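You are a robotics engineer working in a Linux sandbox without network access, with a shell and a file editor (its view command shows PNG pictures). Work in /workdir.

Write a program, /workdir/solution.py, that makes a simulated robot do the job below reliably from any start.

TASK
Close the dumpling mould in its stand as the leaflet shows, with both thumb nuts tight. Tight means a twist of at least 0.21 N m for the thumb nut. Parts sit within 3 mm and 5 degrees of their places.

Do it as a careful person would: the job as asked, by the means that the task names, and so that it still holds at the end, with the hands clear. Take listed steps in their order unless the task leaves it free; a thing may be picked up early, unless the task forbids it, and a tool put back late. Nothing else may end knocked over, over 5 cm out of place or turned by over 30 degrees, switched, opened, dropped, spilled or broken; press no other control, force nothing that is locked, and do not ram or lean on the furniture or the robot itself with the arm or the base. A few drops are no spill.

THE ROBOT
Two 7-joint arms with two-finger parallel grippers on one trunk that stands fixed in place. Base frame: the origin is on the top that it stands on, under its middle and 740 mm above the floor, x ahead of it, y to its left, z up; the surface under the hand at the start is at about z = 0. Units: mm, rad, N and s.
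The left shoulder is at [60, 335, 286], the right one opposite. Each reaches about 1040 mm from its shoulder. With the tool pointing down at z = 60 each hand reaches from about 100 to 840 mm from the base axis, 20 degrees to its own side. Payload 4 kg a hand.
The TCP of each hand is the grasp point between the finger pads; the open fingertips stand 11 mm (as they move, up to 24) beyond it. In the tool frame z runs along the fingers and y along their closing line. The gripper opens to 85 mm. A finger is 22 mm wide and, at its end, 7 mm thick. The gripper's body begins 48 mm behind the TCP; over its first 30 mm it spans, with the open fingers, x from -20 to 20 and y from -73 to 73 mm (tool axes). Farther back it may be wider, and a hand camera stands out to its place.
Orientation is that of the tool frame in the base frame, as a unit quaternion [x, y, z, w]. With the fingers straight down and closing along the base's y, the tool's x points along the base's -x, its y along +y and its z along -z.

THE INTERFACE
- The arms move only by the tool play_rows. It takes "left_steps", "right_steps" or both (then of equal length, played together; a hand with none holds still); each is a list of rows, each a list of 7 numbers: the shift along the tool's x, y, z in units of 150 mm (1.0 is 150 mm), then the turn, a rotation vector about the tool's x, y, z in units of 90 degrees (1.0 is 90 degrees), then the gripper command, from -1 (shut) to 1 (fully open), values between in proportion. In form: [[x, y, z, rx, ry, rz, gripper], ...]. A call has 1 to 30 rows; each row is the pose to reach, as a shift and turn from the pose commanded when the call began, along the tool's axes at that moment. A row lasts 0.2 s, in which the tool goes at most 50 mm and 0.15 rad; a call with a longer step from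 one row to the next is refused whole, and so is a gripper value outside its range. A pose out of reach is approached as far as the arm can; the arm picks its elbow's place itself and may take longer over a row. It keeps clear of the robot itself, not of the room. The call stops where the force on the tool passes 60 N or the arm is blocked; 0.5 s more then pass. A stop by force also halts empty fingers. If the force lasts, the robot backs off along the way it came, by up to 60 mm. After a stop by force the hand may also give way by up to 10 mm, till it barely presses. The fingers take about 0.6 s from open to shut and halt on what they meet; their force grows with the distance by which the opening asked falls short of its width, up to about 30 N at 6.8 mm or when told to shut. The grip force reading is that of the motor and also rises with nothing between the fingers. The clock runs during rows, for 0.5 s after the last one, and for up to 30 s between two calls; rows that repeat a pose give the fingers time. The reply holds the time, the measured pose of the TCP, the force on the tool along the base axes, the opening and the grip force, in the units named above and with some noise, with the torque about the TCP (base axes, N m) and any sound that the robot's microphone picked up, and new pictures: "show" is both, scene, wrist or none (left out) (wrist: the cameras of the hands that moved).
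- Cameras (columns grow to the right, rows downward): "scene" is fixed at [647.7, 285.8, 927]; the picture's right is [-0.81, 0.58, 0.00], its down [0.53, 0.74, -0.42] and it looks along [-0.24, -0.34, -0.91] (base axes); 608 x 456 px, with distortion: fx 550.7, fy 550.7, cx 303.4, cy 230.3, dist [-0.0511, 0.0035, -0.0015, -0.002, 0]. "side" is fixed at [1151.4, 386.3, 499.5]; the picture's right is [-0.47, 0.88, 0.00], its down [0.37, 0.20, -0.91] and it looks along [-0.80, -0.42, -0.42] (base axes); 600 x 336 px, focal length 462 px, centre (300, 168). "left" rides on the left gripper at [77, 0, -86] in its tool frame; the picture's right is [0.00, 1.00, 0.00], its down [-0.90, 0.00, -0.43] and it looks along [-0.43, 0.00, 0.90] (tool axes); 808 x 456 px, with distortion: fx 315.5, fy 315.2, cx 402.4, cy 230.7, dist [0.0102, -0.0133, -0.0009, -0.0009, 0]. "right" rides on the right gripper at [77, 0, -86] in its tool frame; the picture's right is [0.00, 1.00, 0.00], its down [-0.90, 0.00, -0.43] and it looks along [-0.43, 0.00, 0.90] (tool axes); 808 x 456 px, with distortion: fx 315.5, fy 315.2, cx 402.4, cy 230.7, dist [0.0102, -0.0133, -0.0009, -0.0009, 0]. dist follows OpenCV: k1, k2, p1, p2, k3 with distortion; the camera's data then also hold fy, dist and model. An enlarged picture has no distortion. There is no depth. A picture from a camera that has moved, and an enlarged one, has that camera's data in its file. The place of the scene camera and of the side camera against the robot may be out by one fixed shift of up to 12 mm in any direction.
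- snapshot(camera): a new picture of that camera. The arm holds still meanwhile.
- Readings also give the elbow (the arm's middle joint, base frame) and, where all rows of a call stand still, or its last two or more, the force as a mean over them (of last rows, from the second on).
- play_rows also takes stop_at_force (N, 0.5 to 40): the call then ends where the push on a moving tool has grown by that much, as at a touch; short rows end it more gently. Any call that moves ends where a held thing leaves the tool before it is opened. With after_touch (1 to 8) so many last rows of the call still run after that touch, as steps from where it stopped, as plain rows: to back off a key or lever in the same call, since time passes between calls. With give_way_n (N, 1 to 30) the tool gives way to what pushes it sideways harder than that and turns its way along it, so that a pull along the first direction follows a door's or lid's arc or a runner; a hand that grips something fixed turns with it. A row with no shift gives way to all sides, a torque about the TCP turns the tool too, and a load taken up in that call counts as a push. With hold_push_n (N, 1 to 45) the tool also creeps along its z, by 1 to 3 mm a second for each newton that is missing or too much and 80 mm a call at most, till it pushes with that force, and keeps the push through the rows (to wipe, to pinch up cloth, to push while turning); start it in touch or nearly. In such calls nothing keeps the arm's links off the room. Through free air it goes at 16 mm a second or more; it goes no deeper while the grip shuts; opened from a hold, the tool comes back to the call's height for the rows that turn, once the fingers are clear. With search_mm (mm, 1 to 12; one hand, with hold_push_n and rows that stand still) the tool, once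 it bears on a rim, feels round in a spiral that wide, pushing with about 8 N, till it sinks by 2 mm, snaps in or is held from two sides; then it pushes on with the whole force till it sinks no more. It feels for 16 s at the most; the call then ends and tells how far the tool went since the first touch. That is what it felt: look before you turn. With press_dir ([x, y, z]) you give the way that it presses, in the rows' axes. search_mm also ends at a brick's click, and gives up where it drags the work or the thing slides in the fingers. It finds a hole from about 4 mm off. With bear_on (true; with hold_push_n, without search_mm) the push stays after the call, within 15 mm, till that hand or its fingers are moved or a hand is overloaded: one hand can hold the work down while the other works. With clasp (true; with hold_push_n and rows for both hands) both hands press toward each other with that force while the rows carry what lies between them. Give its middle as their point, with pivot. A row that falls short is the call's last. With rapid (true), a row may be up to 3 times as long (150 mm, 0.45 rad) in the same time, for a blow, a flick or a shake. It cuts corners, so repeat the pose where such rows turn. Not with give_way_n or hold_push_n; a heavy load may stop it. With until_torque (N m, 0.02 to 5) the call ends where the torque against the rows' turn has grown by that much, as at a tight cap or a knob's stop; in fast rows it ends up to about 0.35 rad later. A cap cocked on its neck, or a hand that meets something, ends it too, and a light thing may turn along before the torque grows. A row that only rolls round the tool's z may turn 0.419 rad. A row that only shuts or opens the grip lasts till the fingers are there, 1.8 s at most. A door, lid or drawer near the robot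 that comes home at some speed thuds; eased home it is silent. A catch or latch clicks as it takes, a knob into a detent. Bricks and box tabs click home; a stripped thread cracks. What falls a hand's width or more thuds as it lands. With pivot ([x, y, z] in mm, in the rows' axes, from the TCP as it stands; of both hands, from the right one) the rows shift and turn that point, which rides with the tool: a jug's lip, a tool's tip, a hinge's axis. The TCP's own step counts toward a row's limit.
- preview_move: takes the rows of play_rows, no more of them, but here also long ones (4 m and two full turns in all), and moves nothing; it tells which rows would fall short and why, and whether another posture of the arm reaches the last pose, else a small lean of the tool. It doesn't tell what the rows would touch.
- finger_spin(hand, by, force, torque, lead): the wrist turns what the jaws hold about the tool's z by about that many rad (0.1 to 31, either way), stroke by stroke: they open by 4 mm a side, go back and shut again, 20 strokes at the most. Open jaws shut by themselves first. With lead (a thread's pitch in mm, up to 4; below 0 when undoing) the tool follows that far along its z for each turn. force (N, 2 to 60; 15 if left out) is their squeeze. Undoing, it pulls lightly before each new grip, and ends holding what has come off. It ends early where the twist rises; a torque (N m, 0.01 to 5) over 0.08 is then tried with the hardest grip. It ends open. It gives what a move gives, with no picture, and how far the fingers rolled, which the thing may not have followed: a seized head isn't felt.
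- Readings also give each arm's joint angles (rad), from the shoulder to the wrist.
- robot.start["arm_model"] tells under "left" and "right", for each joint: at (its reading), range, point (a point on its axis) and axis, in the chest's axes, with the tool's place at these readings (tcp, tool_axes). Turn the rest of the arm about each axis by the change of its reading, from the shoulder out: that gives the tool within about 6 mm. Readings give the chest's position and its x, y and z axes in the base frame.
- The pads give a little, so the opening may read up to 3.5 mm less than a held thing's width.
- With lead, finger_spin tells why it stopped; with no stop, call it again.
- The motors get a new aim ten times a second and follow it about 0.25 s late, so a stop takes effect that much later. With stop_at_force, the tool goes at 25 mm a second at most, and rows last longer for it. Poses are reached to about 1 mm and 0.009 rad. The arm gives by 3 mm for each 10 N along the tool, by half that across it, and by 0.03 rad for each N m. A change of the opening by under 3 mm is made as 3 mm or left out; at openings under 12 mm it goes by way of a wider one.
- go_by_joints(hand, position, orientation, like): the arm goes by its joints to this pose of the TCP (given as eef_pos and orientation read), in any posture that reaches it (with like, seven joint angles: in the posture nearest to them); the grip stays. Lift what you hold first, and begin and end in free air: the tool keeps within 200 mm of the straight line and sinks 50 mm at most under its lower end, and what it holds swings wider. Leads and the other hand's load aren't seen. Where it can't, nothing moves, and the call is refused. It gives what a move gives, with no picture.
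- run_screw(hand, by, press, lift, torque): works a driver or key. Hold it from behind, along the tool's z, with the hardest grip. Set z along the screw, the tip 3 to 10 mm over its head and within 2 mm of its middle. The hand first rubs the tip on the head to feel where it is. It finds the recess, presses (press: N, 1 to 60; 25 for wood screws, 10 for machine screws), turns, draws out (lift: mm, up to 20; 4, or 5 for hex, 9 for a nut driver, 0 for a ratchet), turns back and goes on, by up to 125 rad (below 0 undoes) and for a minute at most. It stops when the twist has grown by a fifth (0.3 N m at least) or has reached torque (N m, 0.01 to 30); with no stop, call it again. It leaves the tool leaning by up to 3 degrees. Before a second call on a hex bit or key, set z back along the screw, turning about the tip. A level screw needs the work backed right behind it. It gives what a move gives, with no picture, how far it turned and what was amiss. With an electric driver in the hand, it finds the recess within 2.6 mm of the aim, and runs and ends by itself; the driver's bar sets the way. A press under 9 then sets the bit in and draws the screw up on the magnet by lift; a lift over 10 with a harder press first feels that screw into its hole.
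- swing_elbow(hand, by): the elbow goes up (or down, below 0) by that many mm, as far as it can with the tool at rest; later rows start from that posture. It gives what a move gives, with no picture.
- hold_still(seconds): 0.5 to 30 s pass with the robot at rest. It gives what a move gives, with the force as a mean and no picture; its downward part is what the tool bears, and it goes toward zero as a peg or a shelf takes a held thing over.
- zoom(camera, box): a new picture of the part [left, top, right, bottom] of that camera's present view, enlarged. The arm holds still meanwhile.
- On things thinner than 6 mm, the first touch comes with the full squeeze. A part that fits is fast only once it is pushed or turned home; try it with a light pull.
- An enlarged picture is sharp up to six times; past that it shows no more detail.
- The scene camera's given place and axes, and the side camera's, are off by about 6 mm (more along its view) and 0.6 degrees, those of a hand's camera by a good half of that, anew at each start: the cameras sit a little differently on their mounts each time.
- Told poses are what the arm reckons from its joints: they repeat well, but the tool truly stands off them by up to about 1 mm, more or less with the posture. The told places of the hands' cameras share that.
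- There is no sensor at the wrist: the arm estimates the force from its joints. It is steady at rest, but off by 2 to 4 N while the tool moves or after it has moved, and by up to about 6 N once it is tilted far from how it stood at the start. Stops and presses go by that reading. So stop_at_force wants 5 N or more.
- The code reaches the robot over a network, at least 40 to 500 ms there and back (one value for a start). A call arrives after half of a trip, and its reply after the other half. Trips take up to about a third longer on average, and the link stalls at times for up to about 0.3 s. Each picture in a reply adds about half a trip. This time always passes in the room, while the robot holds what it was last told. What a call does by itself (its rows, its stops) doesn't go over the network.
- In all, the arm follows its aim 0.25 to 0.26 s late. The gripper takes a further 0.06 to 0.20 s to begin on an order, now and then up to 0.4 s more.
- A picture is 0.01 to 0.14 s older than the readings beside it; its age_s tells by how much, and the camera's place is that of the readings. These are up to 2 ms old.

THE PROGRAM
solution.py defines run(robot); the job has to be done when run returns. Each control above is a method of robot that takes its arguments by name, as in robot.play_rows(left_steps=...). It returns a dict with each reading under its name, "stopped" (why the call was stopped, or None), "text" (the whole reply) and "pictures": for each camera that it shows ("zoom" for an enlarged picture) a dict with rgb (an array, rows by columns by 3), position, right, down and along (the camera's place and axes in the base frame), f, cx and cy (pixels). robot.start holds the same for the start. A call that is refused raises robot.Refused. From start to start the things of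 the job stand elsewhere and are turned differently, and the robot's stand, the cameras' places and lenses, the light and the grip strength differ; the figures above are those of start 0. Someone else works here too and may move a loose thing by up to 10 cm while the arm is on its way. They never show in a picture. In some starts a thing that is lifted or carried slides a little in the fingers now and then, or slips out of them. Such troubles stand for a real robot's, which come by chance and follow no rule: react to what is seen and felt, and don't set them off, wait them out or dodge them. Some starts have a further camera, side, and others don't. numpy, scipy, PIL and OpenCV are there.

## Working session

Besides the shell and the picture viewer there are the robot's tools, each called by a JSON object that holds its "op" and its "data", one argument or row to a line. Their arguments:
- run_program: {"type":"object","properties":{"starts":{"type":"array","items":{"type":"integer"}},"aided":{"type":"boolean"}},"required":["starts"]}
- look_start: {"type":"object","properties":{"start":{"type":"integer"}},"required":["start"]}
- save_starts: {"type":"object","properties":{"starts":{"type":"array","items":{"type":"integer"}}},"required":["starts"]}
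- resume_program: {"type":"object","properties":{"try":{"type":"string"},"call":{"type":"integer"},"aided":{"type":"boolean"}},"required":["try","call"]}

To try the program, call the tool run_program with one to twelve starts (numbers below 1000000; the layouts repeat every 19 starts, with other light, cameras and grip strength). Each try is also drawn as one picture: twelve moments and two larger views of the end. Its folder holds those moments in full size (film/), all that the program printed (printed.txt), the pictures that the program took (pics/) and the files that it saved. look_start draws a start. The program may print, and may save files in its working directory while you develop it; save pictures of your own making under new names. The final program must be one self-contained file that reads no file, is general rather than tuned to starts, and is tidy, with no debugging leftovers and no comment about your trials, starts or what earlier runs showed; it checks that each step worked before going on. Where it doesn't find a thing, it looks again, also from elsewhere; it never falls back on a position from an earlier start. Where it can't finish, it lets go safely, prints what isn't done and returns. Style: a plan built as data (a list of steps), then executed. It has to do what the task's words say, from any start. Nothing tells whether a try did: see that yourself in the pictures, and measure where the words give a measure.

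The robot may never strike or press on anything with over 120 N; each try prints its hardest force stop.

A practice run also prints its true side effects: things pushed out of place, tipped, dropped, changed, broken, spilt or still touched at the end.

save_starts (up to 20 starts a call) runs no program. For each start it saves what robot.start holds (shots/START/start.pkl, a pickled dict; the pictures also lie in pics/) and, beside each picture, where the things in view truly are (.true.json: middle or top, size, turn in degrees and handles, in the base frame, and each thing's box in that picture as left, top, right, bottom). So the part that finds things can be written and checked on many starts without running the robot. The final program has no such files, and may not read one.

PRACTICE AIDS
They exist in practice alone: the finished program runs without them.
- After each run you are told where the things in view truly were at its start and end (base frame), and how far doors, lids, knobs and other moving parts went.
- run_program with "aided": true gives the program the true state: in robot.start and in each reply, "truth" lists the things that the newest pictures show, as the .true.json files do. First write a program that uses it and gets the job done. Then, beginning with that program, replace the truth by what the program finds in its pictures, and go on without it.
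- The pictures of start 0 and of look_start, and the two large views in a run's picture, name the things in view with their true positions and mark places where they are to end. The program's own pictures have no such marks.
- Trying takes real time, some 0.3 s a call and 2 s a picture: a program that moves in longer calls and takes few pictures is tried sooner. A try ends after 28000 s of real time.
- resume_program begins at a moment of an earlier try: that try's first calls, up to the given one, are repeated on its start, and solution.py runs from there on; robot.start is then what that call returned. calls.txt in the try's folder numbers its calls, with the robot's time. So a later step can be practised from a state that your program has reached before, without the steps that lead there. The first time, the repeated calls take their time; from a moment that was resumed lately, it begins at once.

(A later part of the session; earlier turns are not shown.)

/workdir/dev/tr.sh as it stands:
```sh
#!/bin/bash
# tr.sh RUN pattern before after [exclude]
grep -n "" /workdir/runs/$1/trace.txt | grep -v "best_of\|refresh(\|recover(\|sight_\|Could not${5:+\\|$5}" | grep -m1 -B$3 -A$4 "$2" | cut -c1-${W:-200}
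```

View /workdir/pics/a.png

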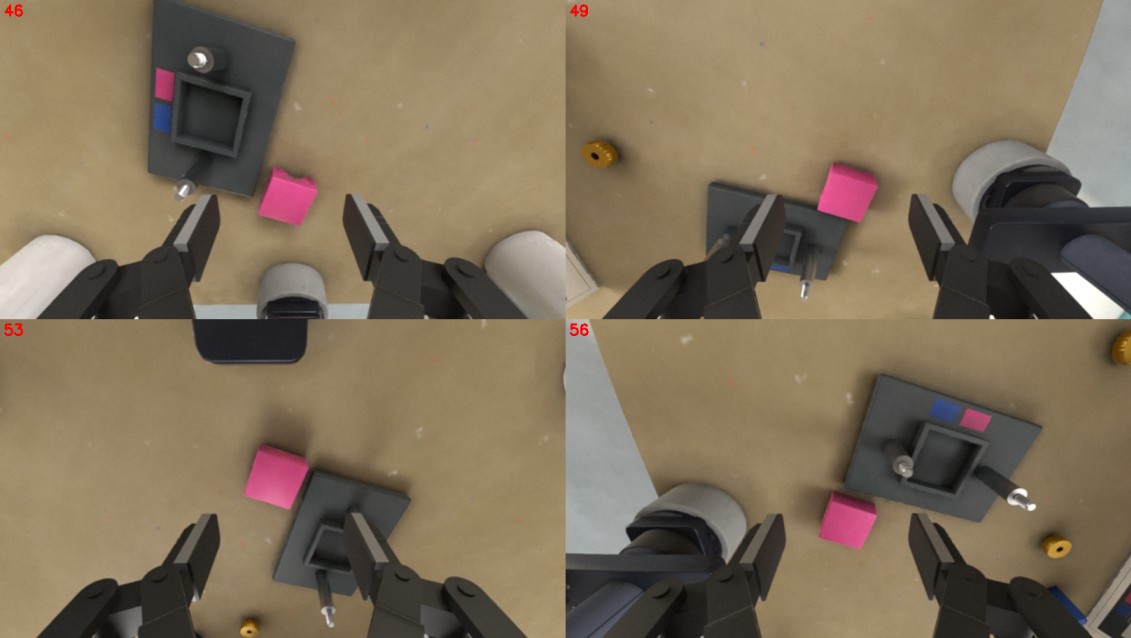

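```bash
cd /workdir/dev; W=190 ./tr.sh 028_start0 "no way to take" 3 45 "reach(\|blot\|inspect(.*None\|place(" ; echo =====; W=190 ./tr.sh 028_start1 "no clear way" 7 4 "blot\|check_\|feel(";  echo =====; W=190 ./tr.sh 028_start238 "no clear way" 7 6 "blot\|check_\|feel("
```

```text
398:    locate -> (0.88, [ 506.38  -28.91   29.   -121.12   90.  ]) (1.1s)
399:      truth [([511.0, -36.0, 29.0], -77.0, 90), ([530.0, -30.0, 88.0], -2.0, 0)] mine [515.8 -34.6  29. ] up [ 0.86 -0.52  0.  ]
400:  [333 t452] study(right, thumb nut, [542.3 -80.1  20. ]) -> [ 506.38  -28.91   29.   -121.12   90.  ] 
401:  [333 t452] approach(thumb nut by the blue half, [ 506.38  -28.91   29.   -121.12   90.  ]) !! there is no way to take hold of the thumb nut by the blue half
405:  [333 t452] has_got_in(thumb nut by the blue half) -> False 
422:    locate -> (0.88, [507.89 -27.42  29.   140.5   90.  ]) (0.6s)
423:      truth [([511.0, -36.0, 29.0], -77.0, 90), ([530.0, -30.0, 88.0], -2.0, 0)] mine [516.38 -34.41  29.  ] up [ 0.77 -0.64  0.  ]
424:  [352 t485] study(right, thumb nut, [514.38 -36.91  20.  ]) -> [507.89 -27.42  29.   140.5   90.  ] 
425:  [352 t485] approach(thumb nut by the blue half, [507.89 -27.42  29.   140.5   90.  ]) !! there is no way to take hold of the thumb nut by the blue half
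429:  [352 t485] has_got_in(thumb nut by the blue half) -> False 
446:    locate -> (0.87, [506.58 -27.83  30.    53.22  90.  ]) (0.7s)
447:      truth [([511.0, -36.0, 29.0], -77.0, 90), ([530.0, -30.0, 88.0], -2.0, 0)] mine [515.39 -34.42  30.  ] up [ 0.8 -0.6 -0. ]
448:  [371 t512] study(right, thumb nut, [511.89 -31.42  20.  ]) -> [506.58 -27.83  30.    53.22  90.  ] 
449:  [371 t512] approach(thumb nut by the blue half, [506.58 -27.83  30.    53.22  90.  ]) !! there is no way to take hold of the thumb nut by the blue half
453:  [371 t512] has_got_in(thumb nut by the blue half) -> False 
470:    locate -> (0.88, [507.73 -27.68  29.   -40.56  90.  ]) (0.6s)
471:      truth [([511.0, -36.0, 29.0], -77.0, 90), ([530.0, -30.0, 88.0], -2.0, 0)] mine [516.08 -34.83  29.  ] up [ 0.76 -0.65 -0.  ]
472:  [390 t540] study(right, thumb nut, [514.58 -35.83  20.  ]) -> [507.73 -27.68  29.   -40.56  90.  ] 
473:  [390 t540] approach(thumb nut by the blue half, [507.73 -27.68  29.   -40.56  90.  ]) !! there is no way to take hold of the thumb nut by the blue half
477:  [390 t540] has_got_in(thumb nut by the blue half) -> False 
494:    locate -> (0.88, [504.5  -37.1   29.   102.71  90.  ]) (1.2s)
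495:      truth [([511.0, -36.0, 29.0], -77.0, 90), ([530.0, -30.0, 88.0], -2.0, 0)] mine [515.23 -34.68  29.  ] up [ 0.98  0.22 -0.  ]
496:  [409 t567] study(right, thumb nut, [511.73 -31.68  20.  ]) -> [504.5  -37.1   29.   102.71  90.  ] 
499:  [417 t610] approach(thumb nut by the blue half, [504.5  -37.1   29.   102.71  90.  ]) -> (left, Grasp([ -0.   -14.24  -1.82 -90.   132.  ] w30 m18 c18.6), False) 
500:  [418 t610] check_unmoved(left, thumb nut, [504.5  -37.1   29.   102.71  90.  ]) -> [504.5  -37.1   29.   102.71  90.  ] 
501:  [420 t614] feel([ 502.72  -37.5    43.24 -167.29   42.  ]) -> True err [-0.32  0.2  -0.44] F [-1.6, 1.5, 1.8]
502:  [421 t614] check_unmoved(left, thumb nut, [504.5  -37.1   29.   102.71  90.  ]) -> [504.5  -37.1   29.   102.71  90.  ] 
503:  [423 t617] pick(left, thumb nut, [504.5  -37.1   29.   102.71  90.  ], Grasp([ -0.   -14.24  -1.82 -90.   132.  ] w30 m18 c18.6)) -> None at [ 489.9   -40.7    65.3  -167.2    42.22] q
505:      [427] STOPPED stopped in row 9 (left hand): the force on the tool changed by as much as was asked; the commanded pose now lies on the row's line, as far along as th
506:  [427 t626] feel([ 414.03   20.97   24.94 -122.3    42.16]) -> False err [0.57 0.13 8.26] F [-0.8, 0.8, -0.4]
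507:  [430 t630] put_down(left) -> None 
512:  [433 t632] inspect(left, thumb nut, [415.37  22.72  14.13 147.61  89.94]) -> [425.98  37.51  17.    -0.     0.  ] 
514:  [435 t648] approach(thumb nut by the blue half, [425.98  37.51  17.    -0.     0.  ]) -> (left, Grasp([  7.85 -13.59  -6.14 120.   120.  ] w30 m18 c20.8), False) 
515:  [436 t648] check_unmoved(left, thumb nut, [425.98  37.51  17.    -0.     0.  ]) -> [425.62  37.58  16.98  -0.     0.  ] 
516:  [438 t652] feel([ 417.78   23.99   23.13 -120.     60.  ]) -> True err [-0.38  0.51  0.17] F [-0.6, 0.0, -0.8]
517:  [439 t652] check_unmoved(left, thumb nut, [425.62  37.58  16.98  -0.     0.  ]) -> [425.83  37.68  16.99  -0.     0.  ] 
518:  [441 t655] pick(left, thumb nut, [425.98  37.51  17.    -0.     0.  ], Grasp([  7.85 -13.59  -6.14 120.   120.  ] w30 m18 c20.8)) -> None at [ 408.9     9.8    40.5  -120.3    60.09] q
520:  [444 t663] feel([ 427.28   43.35   27.41 -120.06   29.96]) -> False err [-0.08 -0.15  3.09] F [-0.5, 0.4, 8.0]
521:  [447 t668] put_down(left) -> None 
538:    locate -> (0.92, [424.8   37.78  14.32  60.68  90.  ]) (1.4s)
539:      truth [([420.0, 30.0, 15.0], -30.0, 90), ([535.0, -33.0, 88.0], 0.0, 0)] mine [419.41  28.19  14.32] up [-0.49 -0.87 -0.  ]
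540:  [469 t690] study(left, thumb nut, [420.41  29.69  20.  ]) -> [424.8   37.78  14.32  60.68  90.  ] 
542:  [474 t708] approach(thumb nut by the blue half, [424.8   37.78  14.32  60.68  90.  ]) -> (left, Grasp([ 11.26  -0.    26.5  180.    36.  ] w30 m18 c7.8), False) 
543:  [475 t708] check_unmoved(left, thumb nut, [424.8   37.78  14.32  60.68  90.  ]) -> [424.8   37.78  14.32  60.68  90.  ] 
544:  [477 t711] feel([ 411.82   14.68   25.58 -119.32   54.  ]) -> True err [-0.12  0.32  0.22] F [-1.5, -0.2, -1.5]
545:  [478 t711] check_unmoved(left, thumb nut, [424.8   37.78  14.32  60.68  90.  ]) -> [424.8   37.78  14.32  60.68  90.  ] 
546:  [480 t715] pick(left, thumb nut, [424.8   37.78  14.32  60.68  90.  ], Grasp([ 11.26  -0.    26.5  180.    36.  ] w30 m18 c7.8)) -> None at [ 403.8     0.8    45.2  -119.39   53.82] q 
548:  [483 t723] feel([ 425.54   40.32   23.66 -119.39   36.21]) -> True err [0.36 0.18 2.94] F [-0.3, -0.8, 7.8]
549:  [486 t727] put_down(left) -> None 
=====
390:  [328 t474] has_got_in(thumb nut by the blue half) -> False 
391:  [330 t477] reach(left) -> True at [ 282.5  -203.6   144.7    16.33    0.  ] q [-1.76 -0.81 -2.65  1.23 -0.38  1.19  1.98] droop 15 gap 49.7
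395:  [331 t477] inspect(left, thumb nut, [ 283. -203.    0.    0.    0.]) -> [ 265.23 -203.7    -0.      0.      0.  ] 
396:  [334 t491] reach(left) -> True at [ 264.9  -203.     68.1    59.9     0.26] q [-1.72 -0.9  -2.65  1.33 -0.45  1.02  1.25] droop 18 gap 49.7
397:  [334 t491] approach(thumb nut by the blue half, [ 265.23 -203.7    -0.      0.      0.  ]) -> (left, Grasp([ 0.    0.   30.16 60.    0.  ] w30 m18 c0.0), True) 
401:  [340 t497] pick(left, thumb nut, [ 265.23 -203.7    -0.      0.      0.  ], Grasp([ 0.    0.   30.16 60.    0.  ] w30 m18 c0.0)) -> None at [ 264.5  -204.3    57.5    59.9     0.36] q 
402:  [340 t497] reach(left) -> False at [ 264.5  -204.3    57.5    59.9     0.36] q [-1.73 -0.91 -2.67  1.34 -0.45  0.99  1.25] droop 17 gap 29.9
403:  [340 t497] insert(left, thumb nut by the blue half) !! the left arm has no clear way to its goal
404:  [340 t497] place(thumb nut by the blue half) !! the left arm has no clear way to its goal
407:  [344 t503] reach(left) !! INJECTED drop of the thumb nut at [ 308.9  -168.8    57.3    59.9     0.36]
408:  [344 t503] put_down(left) !! INJECTED drop of the thumb nut at [ 308.9  -168.8    57.3    59.9     0.36]
411:  [348 t516] unwind() -> None [-0.93  0.25 -0.04  1.2   0.01  1.69  0.91]
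=====
221:  [185 t280] study(right, blue half, [372.2 -79.8  20. ]) -> [377.2  -83.3   52.   -49.25   0.  ] 
222:  [185 t280] reach(right) -> False at [ 318.5  -125.5   145.3    40.24    0.11] q [ 1.46  0.43  1.06  2.15 -0.5   0.84 -2.53] droop 23 gap 70.0
223:  [185 t280] reach(right) -> False at [ 318.5  -125.5   145.3    40.24    0.11] q [ 1.46  0.43  1.06  2.15 -0.5   0.84 -2.53] droop 23 gap 70.0
224:  [188 t293] reach(right) -> True at [352.   -54.1   60.4  130.69  48.15] q [ 1.69  1.    0.68  1.79  0.23  0.9  -2.2 ] droop 39 gap 70.0
225:  [188 t293] approach(blue half, [377.2  -83.3   52.   -49.25   0.  ]) -> (right, Grasp([ 10.55  -0.    16.5  180.   132.  ] w52 m18 c18.6), False) 
229:  [194 t300] pick(right, blue half, [377.2  -83.3   52.   -49.25   0.  ], Grasp([ 10.55  -0.    16.5  180.   132.  ] w52 m18 c18.6)) -> None at [361.2  -64.7   56.2  130.23  47.74] q [ 1
230:  [194 t300] reach(right) -> False at [361.2  -64.7   56.2  130.23  47.74] q [ 1.67  1.01  0.69  1.81  0.23  0.87 -2.19] droop 40 gap 52.0
231:  [194 t300] put_down(right) !! the right arm has no clear way to its goal
232:  [194 t300] place(blue half) !! the right arm has no clear way to its goal
235:  [199 t324] reach(right) -> True at [353.8  -22.3   53.8  -49.72  42.29] q [ 1.17  0.9  -0.11  1.69  0.77  1.16  0.47] droop 2 gap 52.0
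236:      [200] STOPPED stopped in row 9 (right hand): the force on the tool changed by as much as was asked; the commanded pose now lies on the row's line, as far along as t
238:  [203 t331] put_down(right) -> None 
239:  [205 t337] unwind() -> None [-0.9   0.26  0.01  1.2  -0.01  1.69  0.92]
240:  [209 t345] reach(right) -> True at [428.1   92.2  144.8  150.93   0.23] q [ 0.63  0.78 -0.42  1.3   0.32  1.13 -1.59] droop 11 gap 62.6
```

```bash
cd /workdir/dev; wc -l src/*.py; cat src/1_geometry.py src/2_shapes.py
```

```text
  194 src/1_geometry.py
  147 src/2_shapes.py
  309 src/3_vision.py
  321 src/4_arms.py
  682 src/5_cell.py
   58 src/6_plan.py
 1711 total
"""Close the dumpling mould in its stand and tighten both thumb nuts.

The parts are found by their colours and placed by fitting their outlines to
pictures from the hand cameras, which are first calibrated on the stand.
Lengths are in mm, angles in rad; a pose is a 4 x 4 matrix in the base frame.
"""
import itertools
import math
from collections import namedtuple
from dataclasses import dataclass
from functools import cached_property, lru_cache

import cv2
import numpy as np
from numpy.linalg import inv, norm
from scipy.ndimage import gaussian_filter
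from scipy.optimize import least_squares
from scipy.spatial.transform import Rotation

DEG = math.pi / 180
DOWN = np.diag([-1.0, 1.0, -1.0, 1.0])
HALF_TURN = np.diag([-1.0, -1.0, 1.0, 1.0])


class Trouble(Exception):
    """Something went wrong that a fresh attempt at the step may mend."""


# ---------------------------------------------------------------- geometry

def pose(x=0.0, y=0.0, z=0.0, yaw=0.0):
    c, s = math.cos(yaw), math.sin(yaw)
    return np.array([[c, -s, 0, x], [s, c, 0, y], [0, 0, 1, z], [0, 0, 0, 1.0]])


def twist(six):
    """The pose made of a shift and a rotation vector."""
    result = pose(*six[:3])
    result[:3, :3] = Rotation.from_rotvec(six[3:]).as_matrix()
    return result


def untwist(frame):
    return np.r_[frame[:3, 3], Rotation.from_matrix(frame[:3, :3]).as_rotvec()]


def turn(x=0.0, y=0.0, z=0.0):
    return twist([0, 0, 0, x, y, z])


def apply(frame, points):
    return np.asarray(points, float) @ frame[:3, :3].T + frame[:3, 3]


def wrap(angle):
    return (angle + math.pi) % (2 * math.pi) - math.pi


def yaw_of(frame):
    return math.atan2(frame[1, 0] - frame[0, 1], frame[0, 0] + frame[1, 1])


def tilt_of(frame):
    return math.acos(np.clip(frame[2, 2], -1, 1))


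def apart(a, b):
    """Distance between two poses, seen from above."""
    return norm(a[:2, 3] - b[:2, 3])


def ring(x, y, z, radius, count):
    angles = np.arange(count) * 2 * math.pi / count
    return [(x + radius * math.cos(a), y + radius * math.sin(a), z) for a in angles]


def border(half_x, half_y, z, count_x, count_y):
    """Points round a level rectangle."""
    xs, ys = np.linspace(-half_x, half_x, count_x), np.linspace(-half_y, half_y, count_y)
    return [(x, y, z) for x in xs for y in ys if abs(x) == half_x or abs(y) == half_y]


class Solid:
    """An upright box, or the cylinder within it, in the frame of its owner."""

    def __init__(self, xs, ys, zs, cylinder=False):
        self.low, self.high = np.array([sorted(xs), sorted(ys), sorted(zs)], float).T
        self.middle, self.half = (self.low + self.high) / 2, (self.high - self.low) / 2
        self.cylinder = cylinder

    def grown(self, margin):
        return Solid(*zip(self.low - margin, self.high + margin), self.cylinder)

    @cached_property
    def corners(self):
        if self.cylinder:
            return np.vstack([ring(*self.middle[:2], z, self.half[0], 20) for z in (self.low[2], self.high[2])])
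        return np.array(list(itertools.product(*zip(self.low, self.high))))

    def grid(self, spacing):
        """Points all over the surface."""
        counts = np.ceil(2 * self.half / spacing).astype(int) + 1
        unit = np.array(list(itertools.product(*[np.linspace(-1, 1, n) for n in counts])))
        unit = unit[np.abs(unit).max(1) == 1]
        if self.cylinder:
            unit[:, :2] /= np.maximum(norm(unit[:, :2], axis=1), 1)[:, None]
        return self.middle + unit * self.half

    def distance(self, points):
        out = np.abs(points - self.middle) - self.half
        if self.cylinder:
            out = np.c_[norm(points[:, :2] - self.middle[:2], axis=1) - self.half[0], out[:, 2]]
        return norm(np.maximum(out, 0), axis=1) + np.minimum(out.max(1), 0)

    def hides(self, eye, points):
        rays = points - eye
        rays[np.abs(rays) < 1e-9] = 1e-9
        a, b = (self.low - eye) / rays, (self.high - eye) / rays
        enter, leave = np.minimum(a, b).max(1), np.maximum(a, b).min(1)
        if self.cylinder:
            offset, flat = eye[:2] - self.middle[:2], (rays[:, :2] ** 2).sum(1)
            nearest = -(rays[:, :2] @ offset) / flat
            chord = nearest ** 2 - (offset @ offset - self.half[0] ** 2) / flat
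            chord = np.where(chord > 0, np.sqrt(np.abs(chord)), -1.0)
            enter, leave = np.maximum(enter, nearest - chord), np.minimum(leave, nearest + chord)
        return np.maximum(enter, 0) < np.minimum(leave, 1 - 1.0 / norm(rays, axis=1)) - 0.003


Body = namedtuple("Body", "frame solids")


def grown(bodies, margin):
    return [Body(frame, [solid.grown(margin) for solid in solids]) for frame, solids in bodies]


def clearance(points, bodies):
    """The least distance from the points to the bodies."""
    least = math.inf
    for frame, solids in bodies:
        local = apply(inv(frame), points)
        least = min(least, *(solid.distance(local).min() for solid in solids))
    return least


def rod(x, radius, zs):
    return Solid((x - radius, x + radius), (-radius, radius), zs, cylinder=True)


# Edges are arrays whose rows hold a point and the direction of the edge there.

def line(a, b, spacing):
    a, b = np.array(a, float), np.array(b, float)
    length = norm(b - a)
    along = np.linspace(1.5, length - 1.5, max(2, round(length / spacing)))[:, None]
    return np.c_[a + along * (b - a) / length, np.tile((b - a) / length, (len(along), 1))]


def rectangle(x, y, z, half_x, half_y, spacing):
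    corners = [(x + i * half_x, y + j * half_y, z) for i, j in ((-1, -1), (1, -1), (1, 1), (-1, 1))]
    return np.vstack([line(corners[k - 1], corners[k], spacing) for k in range(4)])


def circle(x, z, radius, count):
    out = np.array(ring(0, 0, 0, 1, count))
    return np.c_[out * radius + (x, 0, z), np.cross((0, 0, 1), out)]


def outline(box, rounding, eye, spacing):
    """The silhouette of a box with rounded edges, running anticlockwise as seen."""
    half, lines = box.half - rounding, []
    for k, a, b in itertools.product(range(3), (-1, 1), (-1, 1)):
        along, first, second = np.roll(np.eye(3), -k, axis=0) * [[1], [a], [b]]
        middle = box.middle + (first + second) * half
        sight = eye - middle
        if (sight @ first > rounding) == (sight @ second > rounding):
            continue
        out = np.cross(along, sight)
        out *= np.sign(out @ (first + second)) / norm(out)
        along = along * np.sign(np.cross(along, sight) @ out) * (half[k] - rounding / 2)
        lines.append(line(middle + rounding * out - along, middle + rounding * out + along, spacing))
    return np.vstack(lines)


def flanks(cylinder, eye, spacing):
    """The two straight sides of a cylinder's silhouette."""
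    sight = eye[:2] - cylinder.middle[:2]
    spread = math.acos(min(1.0, cylinder.half[0] / norm(sight)))
    lines = []
    for angle in math.atan2(sight[1], sight[0]) + np.array([-spread, spread]):
        xy = cylinder.middle[:2] + cylinder.half[0] * np.array([math.cos(angle), math.sin(angle)])
        lines.append(line((*xy, cylinder.low[2]), (*xy, cylinder.high[2]), spacing))
    return np.vstack(lines)


# ---------------------------------------------------------------- the things
# Each thing's frame lies in the middle of its underside. The stand's x runs
# from the pink mark to the blue one; a half's x points out of its cavity.

FLOOR, RIM, SHOULDER, STUD_TOP = 14.0, 25.2, 66.0, 82.0
STUD_X, PLATE_THICKNESS, HALF_THICKNESS = 52.0, 6.0, 26.0
LEAFLET_SLANT = 62 * DEG
NUT_WIDTH = 30
CLOCK = np.arange(12) * 30 * DEG

BASE = Solid((-85, 85), (-60, 60), (0, FLOOR))
BLOCK = Solid((-13, 13), (-26, 26), (0, 52))
SLAB = Solid((-68, 68), (-28, 28), (0, PLATE_THICKNESS))
KNURL = rod(0, 14.6, (5, 17))
STUDS = [rod(x, 4, (SHOULDER, STUD_TOP - 1)) for x in (-STUD_X, STUD_X)]
MARKS = {"pink": (-16, -46), "blue": (16, -46)}
POSTS = [rod(x, 8, (FLOOR, STUD_TOP)) for x in (-STUD_X, STUD_X)]

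TABLE = Body(np.eye(4), [Solid((-2000, 2000), (-2000, 2000), (-100, 0))])

# A way to pinch a part: the point between the pads with the turn of the hand, the part's width
# there, how far the fingertips go beyond the point, and whether it can be seated when held so.
Pinch = namedtuple("Pinch", "frame width reach cost seats")


@dataclass(frozen=True, eq=False)
class Shape:
    """What is known beforehand about a kind of thing."""

    name: str
    solids: list        # the room that it takes up, its main solid first
    edges: callable     # its edges as seen from a point
    probes: list        # (colour, weight, points) groups that tell where it may stand
    period: float       # the turn after which it looks the same, 0 for a round thing
    colour: str = None
    figure: list = ()   # solids that make up its silhouette
    pinches: list = ()
    twins: list = ()    # other poses in which it looks much the same from above
    is_half: bool = False

    @cached_property
    def points(self):
        return np.vstack([solid.grid(7) for solid in self.solids])


def stand_edges(eye):
    edges = [outline(BASE, 4.1, eye, 4), rectangle(0, 0, RIM, 26.8, 26.8, 5),
             rectangle(0, 0, RIM, 32.7, 32.7, 5)]
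    edges += [rectangle(x, y, FLOOR, 13, 8, 3) for x, y in MARKS.values()]
    for stud in STUDS:
        edges += [circle(stud.middle[0], SHOULDER, 8, 20), flanks(stud, eye, 4)]
    return np.vstack(edges)


def half_edges(eye):
    edges = outline(BLOCK, 1.25, eye, 1.5)
    x, y, z = edges[:, 0], np.abs(edges[:, 1]), edges[:, 2]
    return edges[~((x > 11) & (((y < 16) & (z > 50)) | ((y > 18.5) & (y < 24))))]


def plate_edges(eye):
    return np.vstack([rectangle(0, 0, 5.8, 68, 28, 4), circle(-STUD_X, 5.8, 4.9, 24),
                      circle(STUD_X, 5.8, 4.9, 24), circle(0, 32, 21, 20),
                      circle(0, 32, 18, 20), circle(0, 25, 10.9, 20)])


def nut_edges(eye):
    if eye[2] < 0:
        return np.vstack([circle(0, 5.4, 14, 40), circle(0, -0.2, 9, 48), circle(0, -0.2, 4.35, 16)])
    return np.vstack([circle(0, 17.2, 14, 48), circle(0, 17.2, 4.1, 32)])


def half_shape(colour):
    probes = [(colour, 2.0, border(10, 23, 4, 2, 3) + border(10, 23, 49, 2, 2)),
              ("table", 0.3, border(35, 48, 0, 3, 4))]
    figure = [Solid((-13, -1), (-26, 26), (0, 52)), Solid((-13, 13), (-26, 26), (0, 24))]
    figure += [Solid((-13, x), (side * y, side * 26), (0, 52)) for x, y in ((5, 10), (13, 15)) for side in (-1, 1)]
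    pinches = [Pinch(pose(0, 0, 26, yaw), 52, 6, 0, True) for yaw in CLOCK[::6]]
    pinches += [Pinch(pose(0, y, 26, yaw), 27, 9, 1.5, False) for y in (-14, 14) for yaw in CLOCK[3::6]]
    return Shape(f"{colour} half", [BLOCK], half_edges, probes, math.pi, colour, figure, pinches, [HALF_TURN], True)


def on_leaflet(xs, heights):
    return [(x, h * math.cos(LEAFLET_SLANT), h * math.sin(LEAFLET_SLANT)) for x in xs for h in heights]


STAND = Shape(
    "stand",
    [Solid((-82, 82), (-57, 57), (0, FLOOR - 0.5)), Solid((-32.2, 32.2), (-32.2, 32.2), (0, RIM - 0.5))]
    + [rod(x, 7.8, (0, SHOULDER - 0.3)) for x in (-STUD_X, STUD_X)]
    + [rod(x, 3.5, (0, STUD_TOP)) for x in (-STUD_X, STUD_X)],
    stand_edges,
    [("dark", 1.0, border(79, 54, 12, 6, 5)), ("table", 0.7, border(95, 70, 6, 6, 5))],
    math.pi)
PINK, BLUE = half_shape("pink"), half_shape("blue")
PLATE = Shape(
    "funnel plate",
    [Solid((-68, 68), (-28, 28), (0, 5.5)), rod(0, 20.7, (0, 24.5))],
    plate_edges,
    [("light", 1.0, border(64, 24, 6, 7, 3)), ("table", 1.0, border(75, 35, 5, 7, 4))],
    math.pi, "light", [SLAB, rod(0, 21, (0, 32))],
    [Pinch(pose(0, 0, 21, yaw), 42, 10, 0.8 * abs(math.cos(yaw)), True) for yaw in CLOCK])
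NUT = Shape(
    "thumb nut", [KNURL, rod(0, 9, (0, 5))], nut_edges,
    [("brass", 1.0, ring(0, 0, 16, 10.5, 12)), ("table", 0.7, ring(0, 0, 10, 23, 12))],
    0, "brass", [KNURL, rod(0, 9, (0, 5))],
    [Pinch(pose(0, 0, 11, yaw), NUT_WIDTH, 4, 0, True) for yaw in CLOCK],
    [pose(z=17) @ DOWN])
LEAFLET = Shape(
    "leaflet", [Solid((-220, 220), (0, 110), (0, 305))], None,
    [("table", 1.0, [(x, -14, 0) for x in np.linspace(-195, 195, 9)]),
     ("table", 0.3, [(x, y, 0) for x in (-226, 226) for y in (0, 15)]),
     ("light", 1.0, on_leaflet(np.linspace(-198, 198, 9), (12, 146, 262))),
     ("dark", 1.0, on_leaflet((74, 174), (32,)) + on_leaflet((74, 124, 174), (106,))
      + on_leaflet((-66, -6, 14), (52,)))],
    2 * math.pi)


def body(shape, frame):
    """A thing's solids at its place."""
    if shape is LEAFLET:
        frame = frame @ turn(x=LEAFLET_SLANT - math.pi / 2)
    return Body(frame, shape.solids)


def finger_tip(opening):
    """How far the fingertips stand beyond the TCP."""
    return 24 - 54 * (1 - math.sqrt(1 - ((opening / 2 - 5) / 57) ** 2))


def gripper(opening):
    """The gripper's solids in the tool frame."""
    inner, tip = opening / 2, finger_tip(opening)
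    solids = [Solid((-21, 21), (-42, 42), (-80, -47))]
    for side in (-1, 1):
        for half_x, ys, zs in ((11, (0.3, 7.5), (-38, 0)), (9, (7, 14), (-38, -11)),
                               (14, (-2, 24), (-60, -37)), (16, (10, 42), (-85, -44))):
            solids.append(Solid((-half_x, half_x), [side * (inner + y) for y in ys], np.add(zs, tip)))
    return solids


WRIST = [Solid((45, 100), (-25, 25), (-125, -66)), Solid((30, 100), (-50, 50), (-210, -125)),
         rod(0, 55, (-370, -80))]
MAST = [Solid((-200, 25), (-35, 35), (0, 900)), rod(55, 70, (0, 130))]
COLUMN = [rod(0, 70, (0, 450))]
```

```bash
cd /workdir/dev; cat src/3_vision.py
```

```text
# ---------------------------------------------------------------- seeing

Fit = namedtuple("Fit", "frame quality count matches")


class View:
    """One picture, its camera, and the bodies known to block its sight."""

    def __init__(self, picture, mount=None, blockers=()):
        self.picture, self.mount, self.blockers = picture, mount, list(blockers)
        self.rgb = np.asarray(picture["rgb"], np.float32)
        u, _, v = np.linalg.svd(np.array([picture[k] for k in ("right", "down", "along")], float).T)
        self.told = pose(*picture["position"])
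        self.told[:3, :3] = u @ v
        self.camera = self.told if mount is None else self.told @ twist(mount)

    @property
    def eye(self):
        return self.camera[:3, 3]

    def project(self, points, camera=None):
        """Pixels of points; those that the lens can't see land far outside."""
        local = apply(inv(self.camera if camera is None else camera), points)
        x, y = (local[..., k] / np.maximum(local[..., 2], 1e-3) for k in (0, 1))
        lens = self.picture
        k1, k2, p1, p2, k3 = lens.get("dist", (0, 0, 0, 0, 0))
        r = np.minimum(x * x + y * y, 2.6)
        swell = 1 + r * (k1 + r * (k2 + r * k3))
        u = x * swell + 2 * p1 * x * y + p2 * (r + 2 * x * x)
        v = y * swell + 2 * p2 * x * y + p1 * (r + 2 * y * y)
        pixels = np.stack([lens["f"] * u + lens["cx"], lens.get("fy", lens["f"]) * v + lens["cy"]], -1)
        return np.where((r < 2.6)[..., None], pixels, -1e4)

    @cached_property
    def shade(self):
        return cv2.GaussianBlur(16 * np.sqrt(self.rgb), (0, 0), 0.7)

    @cached_property
    def colours(self):
        """For each colour a map from 0 to 1, judged against the table's own tan."""
        level = np.log(cv2.GaussianBlur(self.rgb, (0, 0), 0.8) + 8)
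        red, blue, bright = level[..., 0] - level[..., 1], level[..., 2] - level[..., 1], level[..., 1]
        tan = (red > -0.03) & (red < 0.3) & (blue < -0.13) & (blue > -0.45)
        if tan.mean() > 0.02:
            red, blue, bright = (m - np.median(m[tan]) for m in (red, blue, bright))

        def ramp(value, none, full):
            return np.clip((value - none) / (full - none), 0, 1)

        grey = ramp(blue, 0.06, 0.13) * ramp(blue, 0.6, 0.45) * ramp(red, 0.25, 0.1)
        brass = ramp(blue, -0.15, -0.4)
        glare = ramp(bright, 0.3, 0.45) * cv2.dilate(brass, np.ones((41, 41)))
        return {"table": ramp(np.abs(blue), 0.15, 0.08) * ramp(np.abs(red), 0.25, 0.15),
                "dark": grey * ramp(bright, -0.2, -0.45),
                "light": np.maximum(grey * ramp(bright, -0.65, -0.4), ramp(bright, 0.35, 0.5) * (1 - brass)),
                "pink": ramp(red, 0.15, 0.55) * ramp(blue, 0.05, 0.25),
                "blue": ramp(blue, 0.35, 0.6) * ramp(red, -0.1, -0.27),
                "brass": np.maximum(brass, glare)}

    def mask(self, bodies):
        """1 where none of the bodies covers the picture, else 0."""
        clear = np.ones(self.rgb.shape[:2], np.float32)
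        for frame, solids in bodies:
            for solid in solids:
                pixels = self.project(apply(frame, solid.grid(max(solid.half) / 3)))
                pixels = pixels[pixels[:, 0] > -9e3]
                if len(pixels) > 2:
                    cv2.fillConvexPoly(clear, cv2.convexHull(pixels.round().astype(np.int32)), 0)
        return clear

    def read(self, image, points):
        """The image's values where the points appear, 0 outside it."""
        return sample(image, self.project(points))

    def sees(self, points, bodies=()):
        pixels = self.project(points)
        seen = ((pixels > 3) & (pixels < np.array(self.rgb.shape[1::-1]) - 4)).all(1)
        for frame, solids in [*self.blockers, *bodies]:
            eye, local = apply(inv(frame), self.eye), apply(inv(frame), points)
            for solid in solids:
                seen &= ~solid.hides(eye, local)
        return seen

    def share(self, colour, points):
        """How much of the colour shows at the points in sight; None if few are."""
        seen = self.sees(points)
        if seen.mean() < 0.4:
            return None
        return float(self.read(self.colours[colour], points[seen][None]).mean())


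def sample(image, pixels):
    return cv2.remap(image, pixels.astype(np.float32), None, cv2.INTER_LINEAR)


def search(shape, views, around, radius, cell, known=(), count=1):
    """The likeliest places (score, pose) of a thing standing on the table."""
    span = max(norm(np.array(points)[:, :2], axis=1).max() for _, _, points in shape.probes)
    size, pad = 2 * math.ceil(radius / cell) + 1, math.ceil(span / cell) + 1
    axis = (np.arange(size + 2 * pad) - size // 2 - pad) * cell
    xs, ys = np.meshgrid(around[0] + axis, around[1] + axis, indexing="ij")
    masks = [view.mask([*view.blockers, *known]) for view in views]
    layers = {}
    for colour, z in {(colour, p[2]) for colour, _, points in shape.probes for p in points}:
        points = np.stack([xs, ys, np.full(xs.shape, z)], -1)
        total, weight = 0.02 * 0.4, 0.02
        for view, mask in zip(views, masks):
            both = view.read(np.dstack([view.colours[colour] * mask, mask]), points)
            total, weight = total + both[..., 0], weight + both[..., 1]
        layers[colour, z] = cv2.GaussianBlur(total / weight, (0, 0), 0.8)

    best, best_yaw = np.zeros((size, size)), np.zeros((size, size))
    turns = max(1, math.ceil(shape.period / min(10 * DEG, 1.5 * cell / span)))
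    for yaw in np.arange(turns) * shape.period / turns:
        score = 1.0
        for colour, weight, points in shape.probes:
            cells = np.round(apply(pose(yaw=yaw), points)[:, :2] / cell).astype(int) + pad
            total = sum(layers[colour, p[2]][i:i + size, j:j + size] for p, (i, j) in zip(points, cells))
            score = score * (total / len(points)) ** weight
        best_yaw[score > best] = yaw
        best = np.maximum(best, score)

    xs, ys, places = xs[pad:-pad, pad:-pad], ys[pad:-pad, pad:-pad], []
    for _ in range(count):
        at = np.unravel_index(best.argmax(), best.shape)
        places.append((float(best[at]), pose(xs[at], ys[at], 0, best_yaw[at])))
        best[np.hypot(xs - xs[at], ys - ys[at]) < 0.9 * span] = 0
    return places


def find_edges(image, pixels, normals, reach, signed):
    """Offsets along the normals to the edges nearby, and how strong these are."""
    steps = np.arange(-reach - 1.5, reach + 1.51, 0.5)
    lanes = pixels[:, None] + normals[:, None] * steps[:, None]
    side = (normals[:, ::-1] * (1, -1))[:, None]
    profile = sum(sample(image, lanes + k * side) for k in (-1, 0, 1)) / 3
    change = profile[:, :-2] - profile[:, 2:]
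    change, steps = (np.maximum(change, 0) if signed else norm(change, axis=2)), steps[1:-1]
    before, here, after = change[:, :-2], change[:, 1:-1], change[:, 2:]
    merit = here * (here >= before) * (here >= after) * np.exp(-(steps[1:-1] / reach) ** 2)
    at = np.arange(len(pixels)), merit.argmax(1)
    bend = np.minimum(before[at] - 2 * here[at] + after[at], -1e-6)
    offsets = steps[1:-1][at[1]] + 0.25 * np.clip((before[at] - after[at]) / bend, -1, 1)
    return offsets, here[at] * (merit[at] > 0)


def fit(shape, view, guess, spread, known=(), reach=4.0):
    """Move a thing's edges onto the picture's; spread is the doubt about the guess."""
    spread, state = np.array(spread, float), np.zeros(6)
    schedule = [reach]
    while schedule[-1] > 0.5:
        schedule.append(schedule[-1] * 0.7)
    for reach in schedule + schedule[-1:]:
        frame = guess @ twist(state)
        edges = shape.edges(apply(inv(frame), view.eye))
        others = [] if shape.is_half else [body(shape, frame)]
        edges = edges[view.sees(apply(frame, edges[:, :3]), [*known, *others])]
        if len(edges) < 15:
            return Fit(frame, 0.0, 0, None)
        points = edges[:, :3]
        pixels = view.project(apply(frame, points))
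        along = view.project(apply(frame, points + 0.1 * edges[:, 3:])) - pixels
        normals = along[:, ::-1] * (-1, 1) / np.maximum(norm(along, axis=1), 1e-9)[:, None]
        scale = view.picture["f"] / norm(frame[:3, 3] - view.eye)
        by_colour = shape.is_half and reach > 0.9
        image = 100 * view.colours[shape.colour] if by_colour else view.shade
        offsets, strength = find_edges(image, pixels, normals, max(1.5, reach * scale), by_colour)
        trust = np.clip((strength - 1.5) / 5, 0, 1)
        slopes = np.stack([((view.project(apply(guess @ twist(state + nudge), points)) - pixels) * normals).sum(1)
                           for nudge in 1e-4 * np.eye(6)], 1) / 1e-4
        step, tolerance = np.zeros(6), max(0.4, 0.3 * reach * scale)
        for width in (3, 2, 1, 1, 1):
            weights = trust / (1 + ((offsets - slopes @ step) / (width * tolerance)) ** 2) ** 2 / (1 + tolerance) ** 2
            step = np.linalg.solve(slopes.T @ (slopes * weights[:, None]) + np.diag(spread ** -2),
                                   slopes.T @ (weights * offsets) - state / spread ** 2)
        state += step
    good = (np.abs(offsets - slopes @ step) < max(0.8, 0.5 * scale)) & (strength > 3)
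    matches = points[good], (pixels + normals * offsets[:, None])[good], normals[good]
    return Fit(guess @ twist(state), float(good.mean()), int(good.sum()), matches)


def best_of(fits):
    return max(fits, key=lambda result: result.quality)


def calibrate(sightings):
    """The camera's error on its mount, from (view, fit) pairs of the standing stand."""
    first = sightings[0][1].frame
    spread = np.r_[4, 4, 7, [0.4 * DEG] * 3, 20, 20, 0.4, 0.1, [0.25] * 3 * len(sightings)]

    def stand(x):
        return pose(*(x[6:9] + (*first[:2, 3], 0)), yaw_of(first) + x[9])

    def errors(x):
        parts = [x / spread]
        for (view, found), shift in zip(sightings, x[10:].reshape(-1, 3)):
            points, pixels, normals = found.matches
            seen = view.project(apply(stand(x), points) + shift, view.told @ twist(x[:6]))
            parts.append(((seen - pixels) * normals).sum(1))
        return np.concatenate(parts)

    result = least_squares(errors, np.zeros(len(spread)), x_scale=spread)
    return result.x[:6], stand(result.x), float(np.sqrt(np.mean(result.fun ** 2)))


def marks_agree(view, stand):
    """Positive if the stand's marks show where this pose has them, negative if turned round."""
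    total = 0.0
    for sign, frame in ((1, stand), (-1, stand @ HALF_TURN)):
        for colour, (x, y) in MARKS.items():
            total += sign * (view.share(colour, apply(frame, ring(x, y - 1, FLOOR, 4.5, 8))) or 0)
    return total


def shows_mouth(view, shape, frame):
    """Whether the camera, from behind a half with this pose, looks through the mouth of its cavity."""
    x, y, z = apply(inv(frame), view.eye) - (9, 0, 52)
    mouth = view.share(shape.colour, apply(frame, [(i, j, 52) for i in (8, 10) for j in (-5, 0, 5)]))
    cheeks = view.share(shape.colour, apply(frame, [(i, j, 52) for i in (-2, 4) for j in (-17.5, 17.5)]))
    if -x < max(0.27 * z, 0.8 * abs(y)) or mouth is None or cheeks is None:
        return False
    return cheeks > 0.55 and mouth < 0.3 * cheeks


def blot(shape, views, around, radius, heights, alike):
    """The point (share, xyz) round which most of a part's colour shows, leaving out what looks alike."""
    axis = np.arange(-radius, radius + 1, 4.0)
    points = np.stack(np.meshgrid(around[0] + axis, around[1] + axis, heights, indexing="ij"), -1)
    votes = np.mean([view.read(view.colours[shape.colour] * view.mask([*view.blockers, *alike]),
                               points.reshape(len(axis), -1, 3)) for view in views], 0)
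    votes = gaussian_filter(votes.reshape(points.shape[:3]) ** 2, shape.solids[0].half[1] / 8)
    at = np.unravel_index(votes.argmax(), votes.shape)
    return float(votes[at]), points[at]


class Silhouette:
    """What a picture shows of a part's colour, laid out on the level plane through its middle."""

    SIZE = 141

    def __init__(self, view, shape, middle, known, alike):
        self.eye, self.middle = view.eye, middle
        self.cell = 3.2 * norm(shape.solids[0].half) / self.SIZE
        axis = (np.arange(self.SIZE) - self.SIZE // 2) * self.cell
        points = middle + np.stack(np.meshgrid(axis, axis, 0), -1)[:, :, 0]
        self.weight = view.read(view.mask(alike), points)
        self.weight *= view.sees(points.reshape(-1, 3), known).reshape(self.weight.shape)
        self.colour = self.weight * view.read(view.colours[shape.colour], points)
        self.area = self.colour.sum()

    def compare(self, hulls):
        """The areas that the picture and the hulls both cover, and that either covers."""
        cover = np.zeros_like(self.weight)
        for hull in hulls:
            rays = hull - self.eye
            flat = self.eye + rays * (self.middle[2] - self.eye[2]) / np.minimum(rays[:, 2:], -5) - self.middle
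            corners = 16 * (flat[:, :2] / self.cell + self.SIZE // 2)
            cv2.fillConvexPoly(cover, cv2.convexHull(corners.astype(np.int32)), 1, shift=4)
        both = np.vdot(cover, self.colour)
        return both, self.area + np.vdot(cover, self.weight) - both


def overlap(shape, frame, silhouettes):
    """How well a part's pose agrees with the silhouettes, from 0 to 1."""
    hulls = [apply(frame, solid.corners) for solid in shape.figure]
    both, either = np.sum([silhouette.compare(hulls) for silhouette in silhouettes], 0)
    return float(both / max(either, 1.0))


def locate(shape, silhouettes, supports):
    """The (overlap, pose) of a part that may lie any way up, flat on the table or on one of the supports."""
    main = shape.solids[0]
    foot, nudges = pose(*-main.middle), np.diag(np.r_[1, 1, 1, [1.3 / norm(main.half)] * 3])
    cube = [twist([0, 0, 0, *vector]) for vector in Rotation.create_group("O").as_rotvec()]

    def rate(frame):
        return overlap(shape, frame @ foot, silhouettes), frame

    def polish(score, frame, nudges):
        for nudge in np.vstack([nudges, -nudges] * 2):
            trial = twist(nudge) @ frame
            trial[:3, 3] = frame[:3, 3] + nudge[:3]
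            score, frame = max((score, frame), rate(trial), key=lambda pair: pair[0])
        return score, frame

    def winnow(frames, rounds, nudges):
        rated = [rate(frame) for frame in frames]
        for count, size in rounds:
            rated = [polish(*pair, size * nudges) for pair in sorted(rated, key=lambda pair: -pair[0])[:count]]
        return rated

    def laid_flat(frame):
        upright = max((frame @ side for side in cube), key=lambda turned: turned[2, 2])
        flat = pose(*frame[:3, 3], yaw_of(upright)) @ inv(upright) @ frame
        lowest = apply(flat @ foot, shape.points)[:, 2].min()
        return pose(z=-lowest) @ flat if lowest < 8 else flat

    turns = [pose(yaw=k * 22.5 * DEG) @ side for k in range(4) for side in cube]
    turns += [twist([0, 0, 0, *vector]) for vector in Rotation.random(200, random_state=0).as_rotvec()]
    rough = winnow([pose(*silhouettes[0].middle) @ way for way in turns], ((48, 5), (24, 3), (10, 2), (5, 1)), nudges)
    twins = [max(rough, key=lambda pair: pair[0])[1] @ side for side in cube]
    rounds = (12, 2), (8, 1), (8, 0.5)
    choices = [(score + 0.04, frame) for score, frame in winnow(map(laid_flat, twins), rounds, nudges[[0, 1, 5]])]
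    choices += [(score - 0.01 * min(5, abs(clearance(apply(frame @ foot, shape.points), supports))), frame)
                for score, frame in winnow(twins, rounds, nudges)]
    score, best = max(choices, key=lambda pair: pair[0])
    return score, best @ foot
```

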